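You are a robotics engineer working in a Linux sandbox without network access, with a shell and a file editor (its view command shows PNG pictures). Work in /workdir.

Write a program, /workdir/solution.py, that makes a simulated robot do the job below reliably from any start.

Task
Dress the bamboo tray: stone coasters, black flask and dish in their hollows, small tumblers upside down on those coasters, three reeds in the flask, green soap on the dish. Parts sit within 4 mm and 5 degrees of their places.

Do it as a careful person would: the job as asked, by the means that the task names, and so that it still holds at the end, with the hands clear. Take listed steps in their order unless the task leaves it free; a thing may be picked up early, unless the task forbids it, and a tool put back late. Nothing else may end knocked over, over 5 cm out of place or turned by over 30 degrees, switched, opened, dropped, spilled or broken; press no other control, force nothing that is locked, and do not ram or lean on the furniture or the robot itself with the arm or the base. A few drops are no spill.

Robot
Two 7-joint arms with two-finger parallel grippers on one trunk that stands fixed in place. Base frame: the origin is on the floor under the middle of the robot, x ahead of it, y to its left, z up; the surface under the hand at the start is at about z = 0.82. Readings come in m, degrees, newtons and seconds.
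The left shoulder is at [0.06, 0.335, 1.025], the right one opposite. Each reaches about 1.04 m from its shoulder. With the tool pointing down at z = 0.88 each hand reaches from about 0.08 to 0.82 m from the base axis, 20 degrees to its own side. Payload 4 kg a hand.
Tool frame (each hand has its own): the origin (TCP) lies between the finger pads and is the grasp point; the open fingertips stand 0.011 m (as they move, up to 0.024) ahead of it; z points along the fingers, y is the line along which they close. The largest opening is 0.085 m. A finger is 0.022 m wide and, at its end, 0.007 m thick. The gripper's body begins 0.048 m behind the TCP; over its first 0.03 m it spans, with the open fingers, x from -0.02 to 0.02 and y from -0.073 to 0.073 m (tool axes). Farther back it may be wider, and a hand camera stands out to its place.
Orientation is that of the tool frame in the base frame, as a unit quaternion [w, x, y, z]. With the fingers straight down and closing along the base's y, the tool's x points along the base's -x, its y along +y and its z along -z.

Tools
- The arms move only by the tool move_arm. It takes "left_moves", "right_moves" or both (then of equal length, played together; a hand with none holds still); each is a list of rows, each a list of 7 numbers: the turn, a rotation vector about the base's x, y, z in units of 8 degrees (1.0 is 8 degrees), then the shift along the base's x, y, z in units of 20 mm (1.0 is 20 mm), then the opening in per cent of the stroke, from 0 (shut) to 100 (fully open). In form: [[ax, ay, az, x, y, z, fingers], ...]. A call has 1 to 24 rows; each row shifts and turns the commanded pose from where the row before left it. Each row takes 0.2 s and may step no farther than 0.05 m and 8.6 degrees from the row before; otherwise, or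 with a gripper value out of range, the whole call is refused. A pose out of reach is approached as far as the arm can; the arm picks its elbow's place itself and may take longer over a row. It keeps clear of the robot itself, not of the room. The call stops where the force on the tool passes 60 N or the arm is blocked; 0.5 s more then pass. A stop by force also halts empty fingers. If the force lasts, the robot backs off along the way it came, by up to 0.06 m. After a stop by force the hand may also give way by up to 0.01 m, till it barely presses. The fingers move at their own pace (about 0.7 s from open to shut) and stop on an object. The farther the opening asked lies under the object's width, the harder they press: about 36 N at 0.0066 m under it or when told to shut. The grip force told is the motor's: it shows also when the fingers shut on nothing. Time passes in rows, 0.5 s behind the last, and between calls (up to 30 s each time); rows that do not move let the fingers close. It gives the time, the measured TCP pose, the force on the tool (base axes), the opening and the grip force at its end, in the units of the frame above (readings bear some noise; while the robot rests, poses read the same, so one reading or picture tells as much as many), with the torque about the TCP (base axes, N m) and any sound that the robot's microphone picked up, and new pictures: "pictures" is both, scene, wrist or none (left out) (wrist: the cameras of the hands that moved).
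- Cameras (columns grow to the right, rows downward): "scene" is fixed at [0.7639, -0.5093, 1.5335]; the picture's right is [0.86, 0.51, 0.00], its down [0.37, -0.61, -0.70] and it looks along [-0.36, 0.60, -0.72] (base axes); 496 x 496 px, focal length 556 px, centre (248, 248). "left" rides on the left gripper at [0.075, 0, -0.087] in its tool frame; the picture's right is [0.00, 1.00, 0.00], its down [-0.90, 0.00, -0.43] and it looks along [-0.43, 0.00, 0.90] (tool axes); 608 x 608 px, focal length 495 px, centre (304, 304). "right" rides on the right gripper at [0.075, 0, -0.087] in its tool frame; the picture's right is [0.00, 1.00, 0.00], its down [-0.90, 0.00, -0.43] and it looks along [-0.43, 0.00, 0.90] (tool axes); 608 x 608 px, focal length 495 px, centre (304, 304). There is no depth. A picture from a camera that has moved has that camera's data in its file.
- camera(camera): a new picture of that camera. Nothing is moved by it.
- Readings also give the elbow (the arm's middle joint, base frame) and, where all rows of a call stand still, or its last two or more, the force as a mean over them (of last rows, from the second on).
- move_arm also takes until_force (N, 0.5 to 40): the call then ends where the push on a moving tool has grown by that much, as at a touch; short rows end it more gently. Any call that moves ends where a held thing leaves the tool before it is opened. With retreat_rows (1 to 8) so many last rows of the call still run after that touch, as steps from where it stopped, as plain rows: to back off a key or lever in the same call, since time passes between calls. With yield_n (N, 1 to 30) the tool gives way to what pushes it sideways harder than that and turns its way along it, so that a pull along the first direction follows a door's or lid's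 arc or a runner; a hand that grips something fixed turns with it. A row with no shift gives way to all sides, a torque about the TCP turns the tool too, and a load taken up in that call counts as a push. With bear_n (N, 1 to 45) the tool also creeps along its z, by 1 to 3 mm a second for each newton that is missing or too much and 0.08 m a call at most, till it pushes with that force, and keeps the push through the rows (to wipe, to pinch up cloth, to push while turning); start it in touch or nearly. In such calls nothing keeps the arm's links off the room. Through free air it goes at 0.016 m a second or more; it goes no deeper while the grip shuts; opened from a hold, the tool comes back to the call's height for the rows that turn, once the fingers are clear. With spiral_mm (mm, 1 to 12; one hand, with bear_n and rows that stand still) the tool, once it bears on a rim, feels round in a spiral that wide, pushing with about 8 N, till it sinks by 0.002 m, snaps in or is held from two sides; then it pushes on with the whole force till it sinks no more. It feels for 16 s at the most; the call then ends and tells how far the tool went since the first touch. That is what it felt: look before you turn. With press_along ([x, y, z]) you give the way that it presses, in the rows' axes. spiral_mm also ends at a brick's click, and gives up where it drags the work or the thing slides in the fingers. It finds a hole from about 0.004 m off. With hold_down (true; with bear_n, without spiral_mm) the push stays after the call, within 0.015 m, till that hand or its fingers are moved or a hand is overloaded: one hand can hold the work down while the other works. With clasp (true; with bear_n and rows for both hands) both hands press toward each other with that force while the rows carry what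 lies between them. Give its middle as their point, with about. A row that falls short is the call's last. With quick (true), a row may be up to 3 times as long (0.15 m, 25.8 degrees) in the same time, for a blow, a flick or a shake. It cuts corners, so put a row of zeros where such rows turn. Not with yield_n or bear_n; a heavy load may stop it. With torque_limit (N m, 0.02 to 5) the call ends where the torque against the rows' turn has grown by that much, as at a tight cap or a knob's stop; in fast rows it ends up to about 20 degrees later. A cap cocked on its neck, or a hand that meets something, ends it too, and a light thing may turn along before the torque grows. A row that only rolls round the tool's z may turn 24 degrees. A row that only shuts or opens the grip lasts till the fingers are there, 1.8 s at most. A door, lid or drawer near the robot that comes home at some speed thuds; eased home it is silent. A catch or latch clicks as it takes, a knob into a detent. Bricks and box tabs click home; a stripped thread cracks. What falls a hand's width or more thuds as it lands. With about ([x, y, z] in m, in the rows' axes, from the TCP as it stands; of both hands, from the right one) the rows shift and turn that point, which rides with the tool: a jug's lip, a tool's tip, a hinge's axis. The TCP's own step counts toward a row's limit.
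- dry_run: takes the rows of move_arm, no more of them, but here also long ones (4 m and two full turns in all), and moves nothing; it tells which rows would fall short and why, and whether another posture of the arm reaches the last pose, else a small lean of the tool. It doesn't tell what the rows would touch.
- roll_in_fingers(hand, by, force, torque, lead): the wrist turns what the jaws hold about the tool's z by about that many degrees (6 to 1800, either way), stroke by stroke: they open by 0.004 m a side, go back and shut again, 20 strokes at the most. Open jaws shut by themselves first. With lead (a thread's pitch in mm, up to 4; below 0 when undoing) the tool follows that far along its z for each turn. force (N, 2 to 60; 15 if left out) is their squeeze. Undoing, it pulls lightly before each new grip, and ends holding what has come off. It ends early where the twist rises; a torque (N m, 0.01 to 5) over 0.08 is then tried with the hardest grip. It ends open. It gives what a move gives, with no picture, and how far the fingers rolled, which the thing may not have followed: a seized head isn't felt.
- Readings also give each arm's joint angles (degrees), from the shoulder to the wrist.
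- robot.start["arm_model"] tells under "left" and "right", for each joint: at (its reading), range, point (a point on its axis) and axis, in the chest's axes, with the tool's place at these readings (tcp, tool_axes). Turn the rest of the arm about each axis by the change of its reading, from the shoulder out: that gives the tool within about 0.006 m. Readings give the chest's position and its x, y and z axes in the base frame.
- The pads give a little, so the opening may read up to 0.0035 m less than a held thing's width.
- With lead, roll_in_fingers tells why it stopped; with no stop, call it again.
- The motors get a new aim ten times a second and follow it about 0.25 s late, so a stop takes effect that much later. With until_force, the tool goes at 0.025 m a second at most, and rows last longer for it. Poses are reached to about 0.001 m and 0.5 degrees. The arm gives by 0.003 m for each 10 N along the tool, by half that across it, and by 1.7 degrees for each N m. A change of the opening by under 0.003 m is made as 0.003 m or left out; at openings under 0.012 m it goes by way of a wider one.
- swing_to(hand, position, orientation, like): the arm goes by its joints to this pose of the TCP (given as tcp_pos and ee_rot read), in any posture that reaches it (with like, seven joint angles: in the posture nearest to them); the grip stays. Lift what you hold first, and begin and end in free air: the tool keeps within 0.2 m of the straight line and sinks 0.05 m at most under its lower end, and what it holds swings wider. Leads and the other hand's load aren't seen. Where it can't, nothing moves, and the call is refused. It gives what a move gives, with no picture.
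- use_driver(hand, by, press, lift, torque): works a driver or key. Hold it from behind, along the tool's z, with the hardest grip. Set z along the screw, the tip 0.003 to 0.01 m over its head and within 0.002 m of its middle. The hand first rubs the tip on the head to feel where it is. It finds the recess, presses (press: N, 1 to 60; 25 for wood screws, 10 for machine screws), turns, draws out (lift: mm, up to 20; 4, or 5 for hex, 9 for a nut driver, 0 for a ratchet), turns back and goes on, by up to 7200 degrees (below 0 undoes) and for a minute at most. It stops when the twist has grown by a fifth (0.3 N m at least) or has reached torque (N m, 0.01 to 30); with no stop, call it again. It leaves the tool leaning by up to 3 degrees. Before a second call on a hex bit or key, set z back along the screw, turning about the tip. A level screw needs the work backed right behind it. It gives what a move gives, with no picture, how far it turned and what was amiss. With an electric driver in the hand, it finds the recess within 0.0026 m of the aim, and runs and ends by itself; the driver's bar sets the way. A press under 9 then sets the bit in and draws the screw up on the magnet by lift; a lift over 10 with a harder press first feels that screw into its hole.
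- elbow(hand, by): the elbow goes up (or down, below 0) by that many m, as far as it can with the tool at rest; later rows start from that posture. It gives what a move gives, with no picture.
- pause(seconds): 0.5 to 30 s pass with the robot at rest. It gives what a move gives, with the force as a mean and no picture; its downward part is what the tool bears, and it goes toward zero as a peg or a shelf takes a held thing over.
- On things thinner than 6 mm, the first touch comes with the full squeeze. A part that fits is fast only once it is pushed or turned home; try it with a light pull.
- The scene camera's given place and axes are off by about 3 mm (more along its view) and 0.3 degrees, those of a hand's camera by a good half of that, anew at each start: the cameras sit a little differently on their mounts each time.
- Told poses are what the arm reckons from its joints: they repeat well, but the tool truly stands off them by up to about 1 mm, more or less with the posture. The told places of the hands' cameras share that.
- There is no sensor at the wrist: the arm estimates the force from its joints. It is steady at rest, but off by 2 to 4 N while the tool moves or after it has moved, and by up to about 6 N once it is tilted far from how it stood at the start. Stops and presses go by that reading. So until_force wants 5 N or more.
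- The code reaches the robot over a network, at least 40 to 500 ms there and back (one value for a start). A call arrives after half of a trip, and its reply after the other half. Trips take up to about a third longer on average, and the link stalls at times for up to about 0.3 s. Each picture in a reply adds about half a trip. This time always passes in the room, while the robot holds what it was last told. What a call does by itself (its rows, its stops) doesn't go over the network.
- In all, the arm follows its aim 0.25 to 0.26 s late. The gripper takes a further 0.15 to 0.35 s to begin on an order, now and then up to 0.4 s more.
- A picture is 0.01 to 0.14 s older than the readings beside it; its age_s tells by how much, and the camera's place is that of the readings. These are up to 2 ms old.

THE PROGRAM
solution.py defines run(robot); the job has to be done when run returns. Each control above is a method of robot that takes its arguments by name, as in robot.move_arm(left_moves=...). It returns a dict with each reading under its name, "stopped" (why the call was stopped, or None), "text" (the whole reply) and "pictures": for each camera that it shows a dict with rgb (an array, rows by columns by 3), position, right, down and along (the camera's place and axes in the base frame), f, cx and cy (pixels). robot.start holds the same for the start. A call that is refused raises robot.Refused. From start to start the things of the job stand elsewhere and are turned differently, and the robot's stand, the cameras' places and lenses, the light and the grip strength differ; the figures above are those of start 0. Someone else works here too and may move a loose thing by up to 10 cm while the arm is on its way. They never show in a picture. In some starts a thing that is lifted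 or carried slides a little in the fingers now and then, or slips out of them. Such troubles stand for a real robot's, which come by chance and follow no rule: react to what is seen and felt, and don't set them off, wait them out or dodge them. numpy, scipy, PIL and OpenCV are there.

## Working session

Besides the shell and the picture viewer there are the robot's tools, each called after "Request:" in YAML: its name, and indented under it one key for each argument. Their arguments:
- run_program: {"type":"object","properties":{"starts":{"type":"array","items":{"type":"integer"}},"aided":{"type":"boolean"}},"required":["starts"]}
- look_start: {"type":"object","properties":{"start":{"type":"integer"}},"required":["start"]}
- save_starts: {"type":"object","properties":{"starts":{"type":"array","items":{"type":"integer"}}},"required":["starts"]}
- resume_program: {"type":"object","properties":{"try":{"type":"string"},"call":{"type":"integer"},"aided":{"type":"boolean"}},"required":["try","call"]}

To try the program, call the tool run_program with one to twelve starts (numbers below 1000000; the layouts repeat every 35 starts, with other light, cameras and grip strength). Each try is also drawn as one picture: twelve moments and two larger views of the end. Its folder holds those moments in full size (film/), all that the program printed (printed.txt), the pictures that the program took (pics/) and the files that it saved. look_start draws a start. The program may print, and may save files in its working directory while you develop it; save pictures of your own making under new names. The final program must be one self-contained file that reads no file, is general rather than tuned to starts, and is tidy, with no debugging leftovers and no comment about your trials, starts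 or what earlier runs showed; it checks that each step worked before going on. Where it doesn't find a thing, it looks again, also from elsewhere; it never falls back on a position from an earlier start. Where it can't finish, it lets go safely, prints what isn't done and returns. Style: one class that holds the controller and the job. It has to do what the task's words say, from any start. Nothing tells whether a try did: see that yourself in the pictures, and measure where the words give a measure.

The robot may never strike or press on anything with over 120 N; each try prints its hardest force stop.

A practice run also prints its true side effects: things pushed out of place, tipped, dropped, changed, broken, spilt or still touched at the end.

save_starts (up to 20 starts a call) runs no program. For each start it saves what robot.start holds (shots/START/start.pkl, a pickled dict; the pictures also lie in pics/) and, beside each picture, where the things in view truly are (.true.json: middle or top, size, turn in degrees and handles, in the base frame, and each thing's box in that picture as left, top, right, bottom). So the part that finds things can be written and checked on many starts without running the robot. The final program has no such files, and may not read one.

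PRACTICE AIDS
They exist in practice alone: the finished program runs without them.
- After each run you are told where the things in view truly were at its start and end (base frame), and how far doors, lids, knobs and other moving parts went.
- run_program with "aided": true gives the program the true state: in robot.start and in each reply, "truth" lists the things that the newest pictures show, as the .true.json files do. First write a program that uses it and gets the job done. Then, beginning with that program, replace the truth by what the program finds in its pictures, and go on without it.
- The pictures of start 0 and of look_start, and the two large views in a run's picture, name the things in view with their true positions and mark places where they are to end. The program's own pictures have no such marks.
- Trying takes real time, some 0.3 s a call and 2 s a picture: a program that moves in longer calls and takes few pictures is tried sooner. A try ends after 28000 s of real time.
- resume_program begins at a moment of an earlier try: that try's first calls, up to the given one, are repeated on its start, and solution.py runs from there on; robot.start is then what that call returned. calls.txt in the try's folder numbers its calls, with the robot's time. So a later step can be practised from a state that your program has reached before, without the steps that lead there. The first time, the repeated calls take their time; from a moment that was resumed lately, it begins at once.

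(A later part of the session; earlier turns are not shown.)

```bash
cd /workdir/dev && cat p4_job.py
```

```text
    # ------------------------------------------------------------ finding things

    def add(self, kind, home=None):
        """Notes a thing of the job; one with a home is taken to stand there.

        is_known: its pose is roughly known. is_sure: nothing speaks against that pose.
        is_level: its height and lean follow from what it rests on. is_handled: it may have fallen.
        misses: the hands and grasps that have failed to take it where it is now.
        """
        thing = Record(number=len(self.things), kind=kind, shape=SHAPES[kind], pose=np.eye(4), base=None, home=home,
                       seat=None, is_known=False, is_sure=False, is_level=True, is_handled=False, misses=[])
        self.things.append(thing)
        if home:
            self.note_seated(thing, home)
        return thing

    def note_seated(self, thing, seat, spin=0.0):
        self.relocate(thing, self.seat_pose(seat, spin))
        thing.base, thing.is_known, thing.is_sure, thing.is_level = seat.base, True, True, True

    def note_found(self, thing, place):
        is_reversed = thing.shape.repeat == 180 and place.pose[:3, 0] @ thing.pose[:3, 0] < 0
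        self.relocate(thing, place.pose @ turn("z", 180 * is_reversed))
        thing.is_known, thing.is_sure, thing.is_level = True, place.merit > thing.shape.proof + 0.1, place.is_level

    @staticmethod
    def seat_on(base, pose, depth=0.0, needs=None):
        """A seat at a pose on a base's top, sunk into it by a depth. It may need another thing in its place first."""
        return Record(base=base, pose=frame(2 * base.shape.half[2] * UP) @ pose @ frame(-depth * UP), depth=depth,
                      needs=needs)

    def scan(self, heading=0):
        """Pictures of the whole counter, taken with both hands."""
        views = []
        for hand, side in SIDES.items():
            for x, y in ((0.44, 0.39), (0.44, 0.13), (0.6, 0.13), (0.6, 0.39)):
                if self.travel(hand, pointing((x, side * y, 1.16), side * heading, 28)):
                    views.append(self.look(hand))
            self.park(hand)
        return views

    def survey(self):
        """Finds the things on the counter; tells whether the tray and the reeds' stand are among them."""
        views = [self.view(hand) for hand in SIDES]
        for hand, side in SIDES.items():
            self.swing(hand, pointing((0.44, side * 0.39, 1.16), 0, 28))
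        views += self.scan()
        for hand in SIDES:
            self.calibrate(hand, [view for view in views if view.hand == hand])
        for kind in ("tray", "stand", "coaster", "coaster", "flask", "dish", "soap", "tumbler", "tumbler"):
            thing = self.add(kind)
            for place in self.search(thing, views, *WORKSPACE)[:1]:
                self.note_found(thing, place)
        tray, stand, *loose = self.things
        for x in STAND_HOLES:
            self.add("reed", self.seat_on(stand, frame((x, 0, 0)), STAND_DEPTH))
        if not (self.locate(stand) and self.locate(tray)):
            return False
        x, y = tray.pose[:2, 3]
        self.unseen_zones = [solid(frame((x + 0.5 + behind, y, COUNTER)), (0.5, 2, height))
                             for behind, height in ((0.06, 0.08), (0.125, 0.2), (0.2, 1))]
        self.spots = [thing.pose[:2, 3] for thing in loose if self.locate(thing)]
        return True

    def search(self, thing, views, low, high):
        """The places where the views show a thing, between two corners of the counter, the likeliest first.

        One that has been handled may also lie on its side, on the tray or against something.
        """
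        others = [other for other in self.known() if thing not in self.bases(other)]
        thing.is_known, thing.base, places = False, None, []
        for level in (0, 0.014, 0.024) if thing.is_handled else (0,):
            flat = [other for other in others if 2 * other.shape.half[2] < level + 0.002]
            masks = [self.body(other) for other in others if other not in flat]
            for rest in self.rest_poses(thing, level)[:None if thing.is_handled else 1]:
                for guess in self.sightings(thing, rest, views, low, high, masks):
                    if not level or self.gap(thing, guess, flat) < 0.016:
                        places += self.try_out(thing, guess, views, others)
        places.sort(key=lambda place: -place.merit)
        return [place for rank, place in enumerate(places)
                if all(length((place.pose - better.pose)[:3, 3]) > 0.015 for better in places[:rank])]

    def filling(self, thing, pose, spread=0.35):
        """Points scattered in a thing at a pose."""
        return carried(pose, (self.scatter[:, :3] * spread + UP) * thing.shape.half)

    def gap(self, thing, pose, others):
        return min((distance(self.body(other), self.filling(thing, pose)).min() for other in others), default=1)

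    def try_out(self, thing, guess, views, others):
        """The places near a guess at which the thing can be. One that few of the views show has less merit."""
        gap, places = self.gap(thing, guess, others), []
        may_lean = thing.is_handled and gap < 0.016
        if gap < (-0.012 if may_lean else -0.002):
            return places
        for lean in (0, 6) if may_lean else (0,):
            pose, support = self.fit(thing, views, (2, 2, lean / 2, lean, lean, 2),
                                     frame(self.body(thing, guess).pose[:3, 3]), guess)
            if (support > 0.88 * thing.shape.proof and self.gap(thing, pose, others) > -0.002
                    and self.has_tint(thing, pose, views)):
                is_usual = pose[2, 2] > 0.9 and not thing.shape.is_clear
                witnesses = sum(self.visible(view, self.filling(thing, pose), view.blockers).mean() for view in views)
                merit = support + 0.06 * is_usual - lean / 100 - 0.3 / (witnesses + 0.1)
                places.append(Record(merit=merit, pose=pose, is_level=not lean))
        return places

    def track(self, thing, views):
        """Measures a thing afresh, and first what it stands on; tells whether all are about where they were.

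        What is known to stand on the counter also gauges the height of the hand that looks at it.
        """
        if not self.track_base(thing.base, views):
            return False
        is_gauge = thing.is_level and thing.base is None and thing.kind != "reed" and len(views) == 1
        if thing.kind == "reed" and thing.base is not None:
            mouth = thing.base.pose[2, 3] + 2 * thing.base.shape.half[2] - thing.pose[2, 3]
            pose, support = self.fit_leaning(thing, views, (0.4, 0.4, 0.7, 0.5, 0.5, 0),
                                             frame(carried(thing.pose, mouth * UP)),
                                             product((0, -1.3, 1.3, -2.6, 2.6), repeat=2))
        else:
            lean = 0 if thing.is_level else 2
            pose, support = self.fit(thing, views, (2.5, 2.5, 1.5 if lean or is_gauge else 0.5, lean, lean, 2),
                                     frame(self.body(thing).pose[:3, 3]))
        thing.is_sure = support > thing.shape.proof
        if thing.is_sure and is_gauge:
            self.correct_height(views[0], 0.6 * (thing.pose - pose)[2, 3])
        if thing.is_sure:
            self.relocate(thing, raised(pose, thing.is_level * (thing.pose - pose)[2, 3]))
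        return thing.is_sure

    def track_base(self, base, views):
        """Tracks what a thing stands on. If the fingers mostly hide it, it only goes along with its own base."""
        if base is None:
            return True
        top = carried(base.pose, (self.scatter[:, :3] * (0.5, 0.5, 0) + 2 * UP) * base.shape.half)
        is_hidden = all(self.visible(view, top, view.blockers).mean() < 0.6 for view in views)
        return self.track(base.base if is_hidden and base.base else base, views)

    def correct_height(self, view, error):
        """Takes the hand that gave a view to be so much higher than it was thought to be."""
        error = np.clip(self.height_errors[view.hand] + error, -0.005, 0.005) - self.height_errors[view.hand]
        self.height_errors[view.hand] += error
        view.tool, view.pose = raised(view.tool, error), raised(view.pose, error)
        self.note(self.readings)

    def confirm(self, thing, views):
        """Tells whether the views show a thing about where it was, by its edges and its colour."""
        thing.is_sure = bool(views) and self.track(thing, views) and self.has_tint(thing, thing.pose, views)
        return thing.is_sure

    def look_down(self, point, height, aside=0.0):
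        """A list with the picture of a point that the handier arm takes from above, or an empty one."""
        options = []
        for hand, heading, rise in product(SIDES, (-60, -30, 0, 30, 60), (0, 0.04, 0.08)):
            tool = frame(point) @ turn("z", heading) @ pointing((-0.3 * (height + rise), aside, height + rise), 0, 28)
            cost = self.strain(hand, tool) + self.crowding(tool, hand_spheres(STROKE), 0.01)
            cost += length(self.tools[hand][:3, 3] - point) + abs(heading) / 600 + 5 * rise + 20 * (hand in self.grips)
            options.append((cost, hand, tool))
        cost, hand, tool = min(options, key=lambda option: option[0])
        if hand not in self.grips:
            self.openings[hand] = STROKE
        return [self.look(hand)] if cost < BLOCKED and self.park(self.other(hand)) and self.travel(hand, tool) else []

    def inspect(self, thing):
        """Takes a close look at a thing; tells whether it is there."""
        middle = self.body(thing).pose[:3, 3]
        return self.confirm(thing, self.look_down(middle, max(CRUISE + 0.06 - middle[2], 0.14)))

    def find(self, thing):
        """Looks for a thing: near its last place, then twice all over the counter."""
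        last, thing.misses = np.r_[self.body(thing).pose[:2, 3], COUNTER], []
        seats = [seat for seat in (thing.home, thing.is_handled and thing.seat)
                 if seat and length(self.seat_pose(seat)[:2, 3] - last[:2]) < 0.06]
        for heading, least in ((None, 0.3), (0, 0.22), (-25, 0.22)):
            thing.is_known = False
            if heading is None:
                views = self.look_down(last, 0.28, 0.05) + self.look_down(last, 0.28, -0.05)
                corners = last[:2] - 0.2, last[:2] + 0.2
            else:
                views, corners = self.scan(heading), WORKSPACE
            if not views:
                continue
            for seat in seats:
                self.note_seated(thing, seat)
                if self.confirm(thing, views) and self.inspect(thing):
                    return True
            for place in self.search(thing, views, *corners)[:3]:
                if place.merit > least:
                    self.note_found(thing, place)
                    if self.inspect(thing):
                        return True
        thing.is_known = thing.is_sure = False
        return False

    def locate(self, thing):
        """Makes sure where a thing is, and what it stands on; tells whether that is known now."""
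        if thing.base is not None and not self.locate(thing.base):
            return False
        return thing.is_sure or (thing.is_known and self.inspect(thing)) or self.find(thing)

    def check_grip(self, hand, views):
        """Measures how a thing sits in a hand. An earlier picture helps to tell it from what lies behind."""
        grip, thing, view = self.grips[hand], self.grips[hand].thing, views[-1]
        if thing.kind == "reed":
            # A reed may be as bright as the tray, but it is never as yellow.
            images, spread = [100 * (view.image[..., [2] * 3] + 8) / (view.image[..., [0] * 3] + 8)], (1, 0.3, 1.5)
        else:
            images, spread = [other.image for other in views[-2:]] * (len(views) > 1), (2.5, 0.5, 2.5)
        views = [view] + [Record(**{**vars(view), "image": image}) for image in images]
        pivot, proof = view.tool @ frame(grip.pivot), thing.shape.proof
        pose, support = self.fit_leaning(thing, views, (*spread, 0.6, 0.8, 0.6), pivot, product([0], range(-6, 7, 2)))
        if support < proof + 0.17:
            leans = product((0, -10, 10), range(-32, 33, 8))
            cocked, cocked_support = self.fit_leaning(thing, views, (3, 1.5, 4, 4, 4, 2), pivot, leans)
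            if cocked_support > max(support + 0.1, proof):
                pose, support = cocked, cocked_support
        if support > proof - 0.1:
            grip.pose = inverse(view.tool) @ pose
            self.relocate(thing, pose)

    def misfit(self, thing):
        """How far a thing is from its seat; under 1 if it sits well."""
        shape, seat = thing.shape, self.seat_pose(thing.seat)
        offset = (self.body(thing).pose - self.body(thing, seat).pose)[:3, 3]
        yaw = 0 if shape.is_round else 90 - abs(90 - angle(thing.pose[:3, 0], seat[:3, 0]))
        return max(length(offset) / 0.0026, angle(thing.pose[:3, 2], seat[:3, 2]) / 3.5, yaw / 3.5)

    def is_seated(self, thing):
        return thing.is_sure and not self.holder(thing) and self.misfit(thing) < 1

    # ------------------------------------------------------------ handling things

    def pick(self, hand, grasp):
        """Takes a thing and lifts it; tells whether it is in the hand."""
        thing = grasp.thing
        stance, half = self.stance(thing, thing.pose)
        planned, top = stance[:3, 3], stance[2, 3] + half[2]
        pads = carried(thing.pose @ inverse(grasp.pose), PAD + (0, 0, fingertip(grasp.width)))
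        low = top + 0.008 - pads[:, 2].min()
        high = low + max(CRUISE - top, 0.03)
        self.openings[hand] = min(grasp.width + TAKE_GAP, STROKE)
        if not self.park(self.other(hand)):
            return False
        for step, rise in ((self.travel, high), (self.move, low)):
            if not step(hand, raised(thing.pose @ inverse(grasp.pose), rise)):
                return False
            if not self.confirm(thing, [self.look(hand)]) or length(self.body(thing).pose[:3, 3] - planned) > 0.008:
                self.shift(hand, (high - rise) * UP)
                return False
        tool = thing.pose @ inverse(grasp.pose)
        if self.move(hand, raised(tool, low)):
            self.feel(hand, tool, 0.004)
            if length((self.tools[hand] - tool)[:3, 3]) < 0.004:
                self.close(hand, grasp)
        outward = thing.pose[:3, 2] if thing.kind == "reed" and thing.base is not None else UP
        thing.is_sure = hand in self.grips
        if thing.is_sure:
            thing.base, thing.is_handled = None, True
        self.shift(hand, self.cruise(thing, thing.pose) * outward, pace=0.015)
        return self.still_holds(hand)

    def close(self, hand, grasp):
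        """Shuts a hand on a thing, and opens it again if it finds something else or nothing."""
        self.set_fingers(hand, grasp.width - grasp.squeeze)
        if self.is_gripping(hand, grasp.width):
            self.grips[hand] = Record(**vars(grasp))
        else:
            self.set_fingers(hand, min(grasp.width + TAKE_GAP, STROKE))

    def release(self, hand):
        self.set_fingers(hand, min(self.grips.pop(hand).width + PUT_GAP, STROKE))

    def still_holds(self, hand):
        """Whether a hand has its thing. One that has slipped out counts as lost."""
        if hand in self.grips and not self.is_gripping(hand, self.grips[hand].width):
            thing = self.grips.pop(hand).thing
            thing.is_known = thing.is_sure = self.holder(thing) is not None
        return hand in self.grips

    def pass_over(self, giver, meeting):
        """Turns the thing in a hand on its side and gives it to the other hand."""
        taker, grip = self.other(giver), self.grips[giver]
        if not self.travel(giver, meeting):
            return
        self.check_grip(giver, [self.look(giver)])
        thing, (cost, meeting, regrasp) = grip.thing, self.plan_pass(giver, grip)
        if cost >= BLOCKED or not self.travel(giver, meeting):
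            return
        self.openings[taker] = min(regrasp.width + TAKE_GAP + 0.006, STROKE)
        outward = (thing.pose @ inverse(self.seat_pose(thing.seat)))[:3, 2]

        def before(gap):
            return frame(gap * outward) @ thing.pose @ inverse(regrasp.pose)

        for step, gap in ((self.travel, 0.09), (self.move, 0.035)):
            if not (self.still_holds(giver) and step(taker, before(gap))):
                break
            view = self.look(taker)
            view.blockers += hand_solids(self.tools[giver], self.readings[giver + "_gripper_width"])
            pose, support = self.fit(thing, [view], (2, 2, 2, 1.5, 1.5, 1.5), frame(self.body(thing).pose[:3, 3]))
            if support > thing.shape.proof + 0.1:
                grip.pose, thing.pose = inverse(self.tools[giver]) @ pose, pose
            else:
                self.check_grip(giver, [self.look(giver)])
        else:
            if self.move(taker, before(0.035)) and self.feel(taker, before(0), 0.004):
                self.close(taker, regrasp)
        leaver, way = (giver, -outward) if taker in self.grips else (taker, outward)
        if leaver == giver and self.still_holds(giver):
            self.release(giver)
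        self.shift(leaver, 0.08 * way)
        self.park(leaver)

    def put(self, hand, seat):
        """Sets the thing in a hand on a seat, and lets go if it touches down deep enough to be in it.

        After misses it aims a little off, in the direction in which things slide in the fingers.
        """
        grip = self.grips[hand]
        thing, spin, views = grip.thing, self.put_costs(hand, [grip], seat)[1][0], []
        forward = unit((self.seat_pose(seat, spin) @ inverse(grip.pose))[:3, 0] * (1, 1, 0))
        nudge = frame(NUDGES[grip.misses % len(NUDGES)] * forward)
        tolerance = (0.0017 + seat.depth / 10 if seat.depth else 0.005) + 0.0003 * grip.misses
        grip.misses += 1

        def aim(rise):
            return nudge @ self.seat_pose(seat, spin, rise)

        def above(rise):
            return aim(rise) @ inverse(grip.pose)

        def way_to(rise):
            return (aim(rise) - thing.pose)[:3, 3]

        def measure(is_grip_seen=thing.kind != "reed"):
            views.append(self.look(hand))
            if self.still_holds(hand) and is_grip_seen:
                self.check_grip(hand, views)
            return hand in self.grips and self.track_base(seat.base, views[-1:])

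        high, low = self.cruise(thing, self.seat_pose(seat)), seat.depth + 0.008
        if not self.park(self.other(hand)):
            return
        if thing.kind == "reed" and seat.base is not None:
            # A reed's foot shows well against the bare tray in front of the flask, but not against the flask.
            tray = self.things[0].pose
            backdrop = carried(tray, (FLASK_HOLLOW, -0.034 * np.sign(tray[0, 1]), 2 * SHAPES["tray"].half[2]))
            behind = on_level((above(high) @ MOUNT)[:3, 3], aim(high)[:3, 3], backdrop[2])
            if self.travel(hand, frame(backdrop - behind) @ above(high)):
                measure(True)
        if not (self.still_holds(hand) and self.travel(hand, above(high)) and measure()):
            return
        if self.move(hand, above(low)) and measure() and self.move(hand, above(low)):
            for _ in range(3):
                if length(way_to(low)[:2]) > 0.0005 and self.still_holds(hand):
                    self.shift(hand, way_to(low))
            if self.still_holds(hand):
                self.feel(hand, frame(way_to(-0.007)) @ self.tools[hand])
        if self.still_holds(hand) and -0.0045 < -way_to(0)[2] < tolerance:
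            self.release(hand)
            self.note_seated(thing, seat, spin)
            self.shift(hand, max(high - seat.depth, 0.07) * UP, pace=0.015)
            self.confirm(thing, [self.look(hand)])
        elif hand in self.grips:
            self.shift(hand, way_to(high), pace=0.015)

    def set_aside(self, hand):
        """Frees a hand: at a free place if it can, else on whatever is beneath."""
        seat = self.spare_seat(hand)
        for _ in range(3):
            if seat is not None and self.still_holds(hand):
                self.put(hand, seat)
        if self.still_holds(hand):
            thing = self.grips[hand].thing
            stance, half = self.stance(thing, thing.pose)
            self.feel(hand, raised(self.tools[hand], COUNTER + half[2] - stance[2, 3]), 0.004)
            self.release(hand)
            thing.is_known = thing.is_sure = False
            self.shift(hand, 0.1 * UP)

    # ------------------------------------------------------------ the job

    def advance(self, thing):
        """Takes the next step that brings a thing nearer to its seat; tells whether there was one."""
        hand = self.holder(thing)
        if hand is None:
            _, hand, grasp = self.plan_take(thing)
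            if hand is None:
                return False
            thing.misses = [] if self.pick(hand, grasp) else thing.misses + [(hand, grasp)]
        elif self.is_wrong_way_up(thing) and (plan := self.plan_pass(hand, self.grips[hand]))[0] < BLOCKED:
            self.pass_over(hand, plan[1])
        elif self.put_costs(hand, [self.grips[hand]], thing.seat)[0][0] < DETOUR:
            self.put(hand, thing.seat)
        else:
            self.set_aside(hand)
        for hand in SIDES:
            self.still_holds(hand)
        return True

    def settle(self, thing):
        """Brings a thing to its seat, whatever becomes of it on the way."""
        for steps_left in range(12, -1, -1):
            if not (self.locate(thing) and self.locate(thing.seat.base)) or self.is_seated(thing):
                break
            if not (steps_left and self.advance(thing)):
                break
        if self.holder(thing):
            self.set_aside(self.holder(thing))

    def assign(self, kind, seat):
        """Gives a seat to the nearest spare thing of a kind."""
        spare = [thing for thing in self.things if thing.kind == kind and thing.seat is None]
        thing = min(spare, key=lambda thing: length((thing.pose - self.seat_pose(seat))[:3, 3]))
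        thing.seat = seat
        return thing

    def parts(self):
        """The parts with their seats, in the order of the task."""
        tray, seat = self.things[0], self.seat_on
        coasters = [self.assign("coaster", seat(tray, frame((x, 0, 0)), TRAY_DEPTH)) for x in COASTER_HOLLOWS]
        flask = self.assign("flask", seat(tray, frame((FLASK_HOLLOW, 0, 0)), TRAY_DEPTH))
        dish = self.assign("dish", seat(tray, frame((DISH_HOLLOW, 0, 0)), TRAY_DEPTH))
        height = 2 * (SHAPES["coaster"].half[2] + SHAPES["tumbler"].half[2]) - TRAY_DEPTH
        tumblers = [self.assign("tumbler", seat(tray, frame((x, 0, height)) @ turn("x", 180), needs=coaster))
                    for x, coaster in zip(COASTER_HOLLOWS, coasters)]
        reeds = [self.assign("reed", seat(flask, frame((x, 0, 0)) @ turn("y", lean), FLASK_DEPTH, flask))
                 for x, lean in FLASK_HOLES]
        soap = self.assign("soap", seat(dish, np.eye(4), DISH_DEPTH, dish))
        return [*coasters, flask, dish, *tumblers, *reeds, soap]

    def review(self, parts):
        """Looks the tray over; what doesn't seem to sit well is left in doubt. Coasters show by their tumblers."""
        tray = self.things[0]
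        views = [view for x in (-0.085, 0.085) for view in self.look_down(carried(tray.pose, (x, 0, 0.05)), 0.22)]
        for thing in parts:
            if views and thing.kind != "coaster" and self.is_seated(thing):
                thing.is_sure = self.confirm(thing, views) and self.misfit(thing) < 1

    def dress(self):
        """Does the job and tells what remains undone."""
        if not self.survey():
            return ["the tray and the reeds weren't both found"]
        parts = self.parts()
        for _ in range(3):
            for thing in parts:
                if thing.seat.needs is None or self.is_seated(thing.seat.needs):
                    self.settle(thing)
            self.review(parts)
            if all(map(self.is_seated, parts)):
                break
        return [f"a {thing.kind} isn't seen to be in its place" for thing in parts if not self.is_seated(thing)]

    def work(self):
        """Does the job, and ends with the hands empty and clear."""
        try:
            undone = self.dress()
        except self.robot.Refused as refusal:
            undone = [f"the robot refused a move ({refusal})"]
        with suppress(self.robot.Refused):
            for hand in SIDES:
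                if self.still_holds(hand):
                    self.set_aside(hand)
                self.park(hand)
        print("Not done: " + "; ".join(undone) + "." if undone else "The tray is dressed.")


def run(robot):
    TrayDresser(robot).work()
```

```bash
cd /workdir/dev && cat p2_vision.py; cat tail.py; cat inject.py; cat mk.sh; cat ed.py; cat brief.sh
```

```text
class TrayDresser:
    """Controls both arms and does the job."""

    def __init__(self, robot):
        self.robot = robot
        self.readings = robot.start
        self.height_errors = dict.fromkeys(SIDES, 0.0)
        self.tools = {hand: self.told_tool(hand) for hand in SIDES}
        self.openings = dict.fromkeys(SIDES, STROKE)
        self.mounts = dict.fromkeys(SIDES, MOUNT)
        self.counter_colours = {}
        self.things = []
        self.unseen_zones = []
        self.spots = []
        self.grips = {}
        self.scatter = np.vstack([np.zeros(6), np.random.default_rng(0).uniform(-2, 2, (299, 6))])

    # ------------------------------------------------------------ pictures

    def view(self, hand):
        """The picture that came with the newest readings."""
        picture = self.readings["pictures"][hand]
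        image = picture["rgb"].astype(np.float32)
        slope = ndimage.gaussian_filter(image, (1, 1, 0), order=(0, 1, 0))
        tool, opening = self.told_tool(hand), self.readings[hand + "_gripper_width"]
        blockers = finger_solids(tool, opening)
        if hand in self.grips:
            blockers.append(self.body(self.grips[hand].thing))
        return Record(hand=hand, image=image, grain=np.median(length(slope)) + 0.05, tool=tool, opening=opening,
                      pose=tool @ self.mounts[hand], focal=picture["f"], blockers=blockers,
                      centre=np.array([picture["cx"], picture["cy"]]) - 0.5)

    @staticmethod
    def project(view, points):
        """Pixels and depths of points."""
        local = (points - view.pose[:3, 3]) @ view.pose[:3, :3]
        depth = np.maximum(local[..., 2], 0.01)
        return view.centre + view.focal * local[..., :2] / depth[..., None], depth

    def visible(self, view, points, blockers):
        pixels, _ = self.project(view, points)
        seen = (np.abs(pixels - view.centre) < view.centre - 4).all(1)
        for body in blockers:
            if seen.any():
                seen[seen] = ~hides(body, view.pose[:3, 3], points[seen])
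        return seen

    @staticmethod
    def outline(edges, pose, eye, is_clear):
        """Starts and ends of those edges that stand out to an eye."""
        sight = carried(inverse(pose), eye) - edges[:, :3]
        first, second = (sight * edges[:, 6:9]).sum(1) > 0, (sight * edges[:, 9:12]).sum(1) > 0
        edges = edges[(first != second) | ((edges[:, 12] > 0) & (first | second | is_clear))]
        return carried(pose, edges[:, :3]), carried(pose, edges[:, 3:6])

    def edge_cues(self, view, edges, pose, anchor, blockers=(), is_clear=False):
        """For points along the edges: pixels moved per twist of the anchor, and the contrast across the edge."""
        starts, ends = self.outline(edges, pose, view.pose[:3, 3], is_clear)
        (first, near), (last, far) = self.project(view, starts), self.project(view, ends)
        spans = np.minimum(length(last - first), 2000) + 1e-6
        marks = np.arange(1.0, spans.sum(), np.clip(spans.sum() / 300, 2, 5))
        index = np.searchsorted(np.cumsum(spans), marks)
        part = 1 - (np.cumsum(spans)[index] - marks) / spans[index]
        part = part * near[index] / (part * near[index] + (1 - part) * far[index])
        points = starts[index] + part[:, None] * (ends - starts)[index]
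        seen = self.visible(view, points, blockers)
        points, along = points[seen], unit(last - first)[index[seen]]
        offsets = np.arange(-REACH - 3.5, REACH + 3.6, 0.5)
        if not len(points):
            return np.zeros((0, 6)), np.zeros((0, len(offsets) - 12))
        pixels, depth = self.project(view, points)
        across = along[:, ::-1] * (1, -1)
        pull = np.c_[view.focal * across, -((pixels - view.centre) * across).sum(1)] / depth[:, None]
        pull = pull @ view.pose[:3, :3].T @ anchor[:3, :3]
        lines = pixels[:, None] + offsets[:, None] * across[:, None]
        colours = sum(cv2.remap(view.image, (lines + step * along[:, None]).astype(np.float32), None,
                                cv2.INTER_LINEAR, borderMode=cv2.BORDER_REPLICATE) for step in (-1, 0, 1)) / 3
        contrast = length(ndimage.gaussian_filter1d(colours, 2, axis=1, order=1))[:, 6:-6] / view.grain
        return np.c_[pull, np.cross(carried(inverse(anchor), points), pull)], contrast * (3.3 if is_clear else 2)

    @staticmethod
    def crests(contrast):
        """How surely each step across an edge is a crest of the contrast, and that crest's offset in pixels."""
        before, peak, after = contrast[:, :-2], contrast[:, 1:-1], contrast[:, 2:]
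        sureness = (peak >= before) * (peak > after) * peak ** 4 / (peak ** 4 + 4.0 ** 4)
        finer = np.clip((after - before) / (2 * peak - before - after + 1e-9), -1, 1) / 4
        return sureness, np.arange(-REACH, REACH + 0.1, 0.5) + finer

    def align(self, cues, spread):
        """The twist that lays edges on the pictures, and the share of them that is then borne out.

        cues(twist) gives the edge cues; spread holds the doubt in each part of the twist.
        Many trial twists climb to the nearest crests, and the best one is kept.
        """
        spread, twist = np.array(spread) + 1e-7, np.zeros(6)
        for count, scale, windows in ((300, 1, (4, 2.5, 1.5, 1)), (40, 0.3, (2, 1.4, 1)), (1, 0, (1, 0.8))):
            pulls, contrast = cues(twist)
            if len(pulls) < 12:
                return twist, 0.0
            sureness, offsets = self.crests(contrast)
            squares = (pulls[:, :, None] * pulls[:, None]).reshape(-1, 36)
            trials = self.scatter[:count] * spread * scale
            for window in windows:
                mass, moment = (ndimage.gaussian_filter1d(part, 2 * window, mode="constant") * 5 * window
                                for part in (sureness, sureness * offsets))
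                for _ in range(3):
                    steps = np.round(2 * (trials @ pulls.T + REACH)).astype(int).clip(0, 4 * REACH)
                    steps = np.arange(len(pulls)), steps
                    weights, aims = np.minimum(mass[steps], 1), moment[steps] / (mass[steps] + 1e-9)
                    normal = (weights @ squares).reshape(-1, 6, 6) + np.diag(4 / spread ** 2)
                    drive = (weights * aims) @ pulls - 4 * twist / spread ** 2
                    trials = np.linalg.solve(normal, drive[..., None])[..., 0]
            best = np.argmax(weights.mean(1) - 0.004 * length((twist + trials) / spread) ** 2)
            twist = twist + trials[best]
        return twist, weights.mean()

    def calibrate(self, hand, views):
        """Finds where a hand's camera truly sits from how it sees the finger pads."""
        def cues(twist):
            found = [self.edge_cues(view, pad_edges(view.opening), view.tool @ frame(twist[:3]), view.tool)
                     for view in views]
            return map(np.vstack, zip(*found))

        twist, _ = self.align(cues, (0.002, 0.002, 0.004, 0, 0, 0))
        self.mounts[hand] = frame(-twist[:3]) @ self.mounts[hand]
        for view in views:
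            view.pose = view.tool @ self.mounts[hand]
        pixels = np.vstack([view.image[:350:8, ::8].reshape(-1, 3) for view in views])
        self.counter_colours[hand] = np.median(pixels[pixels[:, 1] > np.median(pixels[:, 1])], 0)

    def fit(self, thing, views, spread, anchor=None, guess=None):
        """A thing's pose in the views and how well they bear it out. The spread is in mm and degrees."""
        guess = thing.pose if guess is None else guess
        anchor = frame(guess[:3, 3]) if anchor is None else anchor
        is_clear = thing.shape.is_clear
        others = [self.body(other) for other in self.known() if other is not thing]

        def moved(twist):
            return anchor @ twisted(np.eye(4), twist) @ inverse(anchor) @ guess

        def cues(twist):
            pose = moved(twist)
            itself = [] if is_clear else [self.body(thing, pose, -0.0008)]
            found = [self.edge_cues(view, thing.shape.edges, pose, anchor, others + itself + (
                view.blockers[:6] if self.holder(thing) else view.blockers), is_clear) for view in views]
            return map(np.vstack, zip(*found))

        twist, support = self.align(cues, np.r_[np.multiply(spread[:3], 0.001), np.radians(spread[3:])])
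        return moved(twist), support

    def fit_leaning(self, thing, views, spread, anchor, leans):
        """The best of the fits that begin from leans about an anchor's x and y. More lean needs more proof."""
        def merit(fit):
            return fit[1] - 0.85 * min(length(twist_between(thing.pose, fit[0])[3:]), 0.12)

        return max((self.fit(thing, views, spread, anchor, anchor @ turn("xy", lean) @ inverse(anchor) @ thing.pose)
                    for lean in leans), key=merit)

    def has_tint(self, thing, pose, views):
        """Whether the views show the thing's own colour at a pose. Glass shows that of the counter behind it."""
        inside, colours = self.filling(thing, pose, 0.3 if thing.shape.is_round else 0.42)[:60], []
        others = [self.body(other) for other in self.known()
                  if other is not thing and (other.base is thing or thing.shape.is_clear)]
        for view in views:
            points = on_level(view.pose[:3, 3], inside, COUNTER) if thing.shape.is_clear else inside
            pixels = self.project(view, points[self.visible(view, points, view.blockers + others)])[0]
            pixels = pixels.round().astype(int)
            colours += list((view.image[pixels[:, 1], pixels[:, 0]] + 4) / (self.counter_colours[view.hand] + 4))
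        if len(colours) < 8:
            return thing.shape.is_clear
        red, green, blue = np.median(np.log(colours), 0)
        return all(low < value < high for value, (low, high) in zip((red - green, blue - green), thing.shape.tint))

    def edge_map(self, views, corner, size, masks, faintest):
        """Edges on a level plane in cells of 1.5 mm, each a complex number with twice its normal's angle."""
        grid = corner + 0.0015 * np.stack([*np.meshgrid(*map(np.arange, size)), np.zeros(size[::-1])], -1)
        total, count = np.zeros(size[::-1], complex), np.zeros(size[::-1])
        for view in views:
            pixels = self.project(view, grid)[0].astype(np.float32)
            free = np.ones(view.image.shape[:2], np.uint8)
            for body in view.blockers + masks:
                corners = circle(1, 1) if body.is_round else ring(1, 1, 0, 1)
                corners = carried(body.pose, body.half * np.vstack([corners, -corners]))
                cv2.fillConvexPoly(free, cv2.convexHull(self.project(view, corners)[0].astype(np.int32)), 0)
            free = cv2.erode(cv2.remap(free, pixels, None, cv2.INTER_NEAREST), np.ones((3, 3), np.uint8))
            flat = cv2.remap(cv2.GaussianBlur(view.image, (0, 0), 0.7), pixels, None, cv2.INTER_LINEAR)
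            slope = (cv2.Sobel(flat, -1, 1, 0) + 1j * cv2.Sobel(flat, -1, 0, 1)) / 8
            edges = (slope ** 2).sum(2)
            total += free * edges / (np.abs(edges) + (faintest * view.grain) ** 2)
            count += free
        return total / (count + 0.5)

    def sightings(self, thing, rest, views, low, high, masks):
        """The likeliest poses, between two corners of the counter, of a thing that is turned from a rest pose."""
        starts, ends = self.outline(thing.shape.edges, rest, 100 * UP, False)
        heights = (starts[:, 2] + ends[:, 2]) / 2
        upper = heights > min(self.body(thing, rest).pose[2, 3], heights.max()) - 0.003
        starts, ends = starts[upper], ends[upper]
        pieces = np.ceil(length(ends - starts) / 0.0005).astype(int)
        points = np.vstack([np.linspace(*line, endpoint=False) for line in zip(starts, ends, pieces)])
        normals = np.repeat(-np.exp(2j * np.arctan2(*(ends - starts).T[1::-1])), pieces)
        radius = length(points[:, :2]).max()
        corner = np.r_[np.subtract(low, radius), np.median(points[:, 2])]
        size = tuple(((np.subtract(high, low) + 2 * radius) / 0.0015).astype(int))
        edges = self.edge_map(views, corner, size, masks, 2.5 if thing.shape.is_clear else 5)
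        shrink = 1 + int(radius / 0.07)
        cell, middle = 0.0015 * shrink, int(radius / 0.0015 / shrink) + 2
        parts = [cv2.resize(part, None, fx=1 / shrink, fy=1 / shrink, interpolation=cv2.INTER_AREA)
                 for part in (edges.real, edges.imag)]
        repeat = thing.shape.repeat if abs(rest[2, 2]) > 0.9 else 360
        yaws, scores = np.arange(0, np.radians(repeat), 2 * cell / radius), []
        for yaw in yaws:
            cells = (points[:, 0] + 1j * points[:, 1]) * np.exp(1j * yaw) / cell + middle * (1 + 1j)
            kernel = np.zeros((2 * middle + 1,) * 2, complex)
            np.add.at(kernel, (cells.imag.round().astype(int), cells.real.round().astype(int)), normals)
            kernel *= np.exp(2j * yaw) / len(points)
            scores.append(sum(cv2.filter2D(part.astype(np.float32), -1, weights, borderType=cv2.BORDER_CONSTANT)
                              for part, weights in zip(parts, (kernel.real, kernel.imag))))
        best = np.max(scores, 0)
        rows, columns = np.nonzero(best == ndimage.maximum_filter(best, 9))
        order = np.argsort(-best[rows, columns])[:16]
        return [frame((*corner[:2] + cell * np.array([column, row]) + (cell - 0.0015) / 2, 0))
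                @ turn("z", np.degrees(yaws[np.argmax([score[row, column] for score in scores])])) @ rest
                for row, column in zip(rows[order], columns[order])]

    # ------------------------------------------------------------ the world

    @staticmethod
    def body(thing, pose=None, margin=0.0):
        pose = thing.pose if pose is None else pose
        return solid(pose @ frame(thing.shape.half[2] * UP), thing.shape.half + margin, thing.shape.is_round)

    def holder(self, thing):
        return next((hand for hand, grip in self.grips.items() if grip.thing is thing), None)

    def told_tool(self, hand):
        """A tool's pose in the newest readings. The camera's axes, where given, tell its turn more finely."""
        picture = (self.readings.get("pictures") or {}).get(hand)
        if picture:
            camera = Rotation.from_matrix(np.c_[picture["right"], picture["down"], picture["along"]])
            rotation = camera.as_matrix() @ MOUNT[:3, :3].T
        else:
            rotation = Rotation.from_quat(np.roll(self.readings[hand + "_ee_rot"], -1)).as_matrix()
        return raised(frame(self.readings[hand + "_tcp_pos"], rotation), self.height_errors[hand])


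# ================================================================ development logging
import pickle, time, traceback
NAMES = {'tray': 'bamboo tray', 'stand': 'reed stand', 'coaster': 'stone coaster', 'flask': 'scent flask',
         'dish': 'small dish', 'soap': 'soap cake', 'tumbler': 'small tumbler', 'reed': 'thick reed'}
np.set_printoptions(precision=1, suppress=True, linewidth=220)


class Spy:
    def __init__(self, robot, say):
        self.robot, self.start, self.Refused, self.calls, self.say = robot, robot.start, robot.Refused, [], say
        self.keep('start', {}, robot.start)

    def keep(self, name, args, reply):
        slim = dict(reply)
        slim['pictures'] = {c: {k: v for k, v in p.items() if k != 'rgb'} for c, p in (reply.get('pictures') or {}).items()}
        self.calls.append((name, args, slim))

    def __getattr__(self, name):
        def call(**args):
            reply = getattr(self.robot, name)(**args)
            self.keep(name, args, reply)
            if 'left the tool' in (reply.get('stopped') or ''):
                self.say('!! SLIP', [reply[h + '_tcp_pos'] for h in SIDES if h + '_moves' in args])
            elif reply.get('stopped') and 'changed by as much' in reply['stopped']:
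                pass
            elif reply.get('stopped'):
                self.say('!! STOP', reply['stopped'][:110], [reply[h + '_force'] for h in SIDES if h + '_moves' in args])
            for line in reply['text'].split('\n'):
                if any(w in line.lower() for w in ('sound', 'thud', 'short', 'heard')) and 'stopped' not in line:
                    self.say('!! TEXT', line[:200])
            return reply
        return call


class Logged(TrayDresser):
    fits, quiet = [], False

    def say(self, *a):
        print('%3d %5.1f' % (len(self.robot.calls) - 1, self.readings['time']), *a, file=self.out, flush=True)

    def truth(self, thing, pose):
        c = self.body(thing, pose).pose[:3, 3]
        T = [t for t in self.readings.get('truth') or [] if t['name'] == NAMES[thing.kind] and 'centre' in t]
        if not T:
            return ''
        t = min(T, key=lambda t: length(c - t['centre']))
        return 'E%s T%s' % ((c - t['centre']) * 1000, t.get('tilt'))

    def logfit(self, thing, views, spread, anchor, guess, pose, support):
        start = thing.pose if guess is None else guess
        if guess is None and (thing.kind != 'tray' or support < .55 or length((pose - start)[:3, 3]) > .003):
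            A = frame(start[:3, 3]) if anchor is None else anchor
            d = twist_between(np.eye(4), inverse(A) @ pose @ inverse(start) @ A)
            self.say('   fit', thing.kind + '*' * bool(self.holder(thing)), '%.2f' % support, d[:3] * 1000, np.degrees(d[3:]),
                     'tilt %.1f' % angle(pose[:3, 2], UP), self.truth(thing, pose))
        self.fits.append(dict(kind=thing.kind, name=thing.number, views=[(v.call, v.hand, v.pose, v.blockers) for v in views], spread=spread, anchor=anchor,
                              start=start, pose=pose.copy(), support=support, guess=guess is not None, held=self.holder(thing), call=len(self.robot.calls) - 1,
                              others=[vars(self.body(o)) for o in self.known() if o is not thing]))

    def fit(self, thing, views, spread, anchor=None, guess=None):
        pose, support = super().fit(thing, views, spread, anchor, guess)
        if not self.quiet:
            self.logfit(thing, views, spread, anchor, guess, pose, support)
        return pose, support

    def fit_leaning(self, thing, views, spread, anchor, leans):
        self.quiet = True
        pose, support = super().fit_leaning(thing, views, spread, anchor, leans)
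        self.quiet = False
        self.logfit(thing, views, spread, anchor, None, pose, support)
        return pose, support

    def confirm(self, thing, views):
        ok = super().confirm(thing, views)
        if not ok:
            self.say('!! confirm failed', thing.kind, 'views', len(views), 'tint', bool(views) and self.has_tint(thing, thing.pose, views))
        elif thing.is_handled and thing.base is thing.seat.base:
            m = self.misfit(thing)
            self.say('!!' if m > .85 else '  ', 'misfit', thing.kind, '%.2f' % m)
        return ok

    def correct_height(self, view, error):
        super().correct_height(view, error)
        if abs(error) > .0009:
            self.say('   height', view.hand, '%.1f' % (1000 * self.height_errors[view.hand]))

    def view(self, hand):
        v = super().view(hand)
        v.call = len(self.robot.calls) - 1
        return v

    def move(self, hand, *poses, **o):
        ok = super().move(hand, *poses, **o)
        miss = twist_between(poses[-1], self.tools[hand])
        q = np.array(self.readings[hand + '_joint angles'])
        if 'until_force' in o:
            self.say('   feel', ok, miss[:3] * 1000, 'F', self.readings[hand + '_force'])
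        elif not ok and not (length(miss[:2]) < .003 and -.009 < miss[2] < 0):
            self.say('!! move', hand, ok, 'miss', miss[:3] * 1000, np.degrees(miss[3:]), 'q', q, 'model', self.posture(hand, poses[-1])[:7])
        return ok

    def set_fingers(self, hand, opening):
        super().set_fingers(hand, opening)
        r = self.readings
        self.say('   fingers', hand, '%.1f ->' % (opening * 1000), r[hand + '_gripper_width'], r[hand + '_finger_force'], r[hand + '_force'])

    def plan_take(self, thing):
        cost, hand, g = result = super().plan_take(thing)
        if self.holder(thing):
            pass
        elif hand:
            t = thing.pose @ inverse(g.pose)
            self.say('!!' * int(cost > DETOUR) + 'plan', thing.kind, hand, 'cost %.1f' % cost, 'w %.0f' % (g.width * 1000), 'at', thing.pose[:3, 3] * 1000,
                     'az %.0f lean %.0f' % (np.degrees(np.arctan2(t[1, 0], t[0, 0])), np.degrees(np.arctan2(t[2, 0], -t[2, 2]))))
        else:
            self.say('!! no plan', thing.kind)
        return result


def traced(name):
    def method(self, *a, **k):
        def short(x):
            if isinstance(x, Record):
                return getattr(x, 'kind', None) or getattr(getattr(x, 'thing', None), 'kind', '')
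            return x if isinstance(x, (str, bool, type(None))) else ''
        if name not in ('route', 'search'):
            self.say('!! ' * (name in ('find', 'set_aside', 'unwind') or name == 'inspect' and a[0].is_handled) + name, *[short(x) for x in a])
        result = getattr(TrayDresser, name)(self, *a, **k)
        if name == 'search':
            self.say('!! ' * (len(self.robot.calls) > 24 or not result) + 'search', a[0].kind, *['%.2f %s t%.0f %s;' % (p.merit, p.pose[:3, 3] * 1000, angle(p.pose[:3, 2], UP), self.truth(a[0], p.pose) * (i == 0)) for i, p in enumerate(result[:3])])
        elif result is None and name == 'route' or result is False:
            self.say('!!', name, '->', result)
        elif name == 'put' and a[0] in self.grips:
            self.say('!! put ended holding')
        return result
    setattr(Logged, name, method)


for _name in ('route', 'search', 'pick', 'put', 'pass_over', 'find', 'inspect', 'set_aside', 'review', 'unwind'):
    traced(_name)


def run(robot):
    d = Logged(Spy(robot, lambda *a: d.say(*a)))
    d.out, d.fits = open('dev.log', 'w'), []
    try:
        d.work()
        d.say('END')
    except Exception:
        d.say(traceback.format_exc())
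        print(traceback.format_exc()[-300:])
    pickle.dump(dict(calls=d.robot.calls, fits=[{k: ([(c, h, p, [vars(b) for b in B]) for c, h, p, B in v] if k == 'views' else v)
                                                 for k, v in f.items()} for f in d.fits], mounts=d.mounts), open('log.pkl', 'wb'))


# ================================================================ development: deliberate drops to exercise the recovery
class Dropping(Logged):
    MENU = [('tumbler', 'lift'), ('tumbler', 'lift'), ('flask', 'lift'), ('flask', 'lift'), ('flask', 'carry'), ('tumbler', 'carry'),
            ('dish', 'carry'), ('coaster', 'carry'), ('reed', 'lift'), ('reed', 'carry'), ('soap', 'carry')]

    def arm(self):
        self.rng = np.random.default_rng(int(self.readings['pictures']['left']['rgb'].sum()))
        self.plan = [self.MENU[i] for i in self.rng.choice(len(self.MENU), 2, replace=False)]
        if self.plan[0][0] == self.plan[1][0]:
            self.plan.pop()

    def due(self, hand, mode):
        if hand not in self.grips:
            return False
        thing = self.grips[hand].thing
        if (thing.kind, mode) in self.plan and not (mode == 'carry' and thing.kind == 'tumbler' and thing.pose[2, 2] > .5):
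            self.plan.remove((thing.kind, mode))
            return True

    def let_go(self, hand, mode):
        thing, shut = self.grips[hand].thing, self.openings[hand]
        self.say('!! INJECT', thing.kind, mode, self.body(thing).pose[:3, 3] * 1000, 'tilt %.0f' % angle(thing.pose[:3, 2], UP))
        self.openings[hand] = min(self.grips[hand].width + .02, STROKE)
        self.play(hand, [np.zeros(6)] * 5)
        self.play(hand, [np.r_[0, 0, 0, 0, 0, 1]] * 2)
        self.openings[hand] = shut
        self.play(hand, [np.zeros(6)] * 5, pictures='both')
        self.say('!! LANDED', [(t['centre'], t['tilt']) for t in self.readings.get('truth') or [] if t['name'] == NAMES[thing.kind]])
        return False

    def shift(self, hand, step, **o):
        if o.get('pace') == 0.015 and step[2] > .03 and self.due(hand, 'lift'):
            thing = self.grips[hand].thing
            super().shift(hand, self.rng.uniform(.035, .055) * UP)
            if thing.kind != 'reed':
                c, way = self.body(thing).pose[:3, 3], np.radians(self.rng.uniform(-100, 100))
                tilt = Rotation.from_rotvec(np.radians(self.rng.uniform(28, 40)) * np.array([-np.sin(way), np.cos(way), 0])).as_matrix()
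                self.move(hand, frame(c, tilt) @ frame(-c) @ self.tools[hand])
            else:
                super().shift(hand, np.r_[self.rng.uniform(-.01, .01, 2), 0])
            return self.let_go(hand, 'lift')
        return super().shift(hand, step, **o)

    def travel(self, hand, goal):
        if hand in self.grips and goal[2, 2] < -.6 and length(self.body(self.grips[hand].thing, goal @ self.grips[hand].pose).pose[:2, 3] - self.things[0].pose[:2, 3]) < .15 and self.due(hand, 'carry'):
            super().travel(hand, frame(np.r_[self.rng.uniform(-.06, .01), self.rng.uniform(-.03, .03), 0]) @ goal)
            return hand in self.grips and self.still_holds(hand) and self.let_go(hand, 'carry')
        return super().travel(hand, goal)

    def work(self):
        self.arm()
        super().work()


Logged = Dropping
cd /workdir/dev
cat p1_head.py p2_vision.py p3_motion.py p4_job.py > final.py
if [ "$1" = final ]; then cp final.py ../solution.py; elif [ "$1" = drop ]; then cat final.py tail.py inject.py > ../solution.py; else cat final.py tail.py > ../solution.py; fi
python -c "import ast;ast.parse(open('/workdir/solution.py').read())"
def sub(f,a,b):
    s=open('/workdir/dev/'+f).read(); assert s.count(a)==1,(f,s.count(a),a); open('/workdir/dev/'+f,'w').write(s.replace(a,b))
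def between(f,a,b,new):
    s=open('/workdir/dev/'+f).read(); assert s.count(a)==1,(f,a); i=s.index(a); j=s.index(b,i+1); open('/workdir/dev/'+f,'w').write(s[:i]+new+s[j:])
H,V,M,J='p1_head.py','p2_vision.py','p3_motion.py','p4_job.py'
# usage: brief.sh RUN [maxlines] [width]: anomalies without the routine ones
for d in /workdir/runs/$1*; do echo "== $(basename $d) $(tail -1 $d/dev.log | cut -c1-60)"; grep '!!\|Error\|line ' $d/dev.log | grep -v 'TEXT\|!! inspect\|!! unwind\|!! find' | sed 's/^ *\([0-9]*\) *[0-9.]* !! */\1 /; s/  */ /g; s/ q \[.*//' | cut -c1-${3:-150} | head -${2:-25}; done
```

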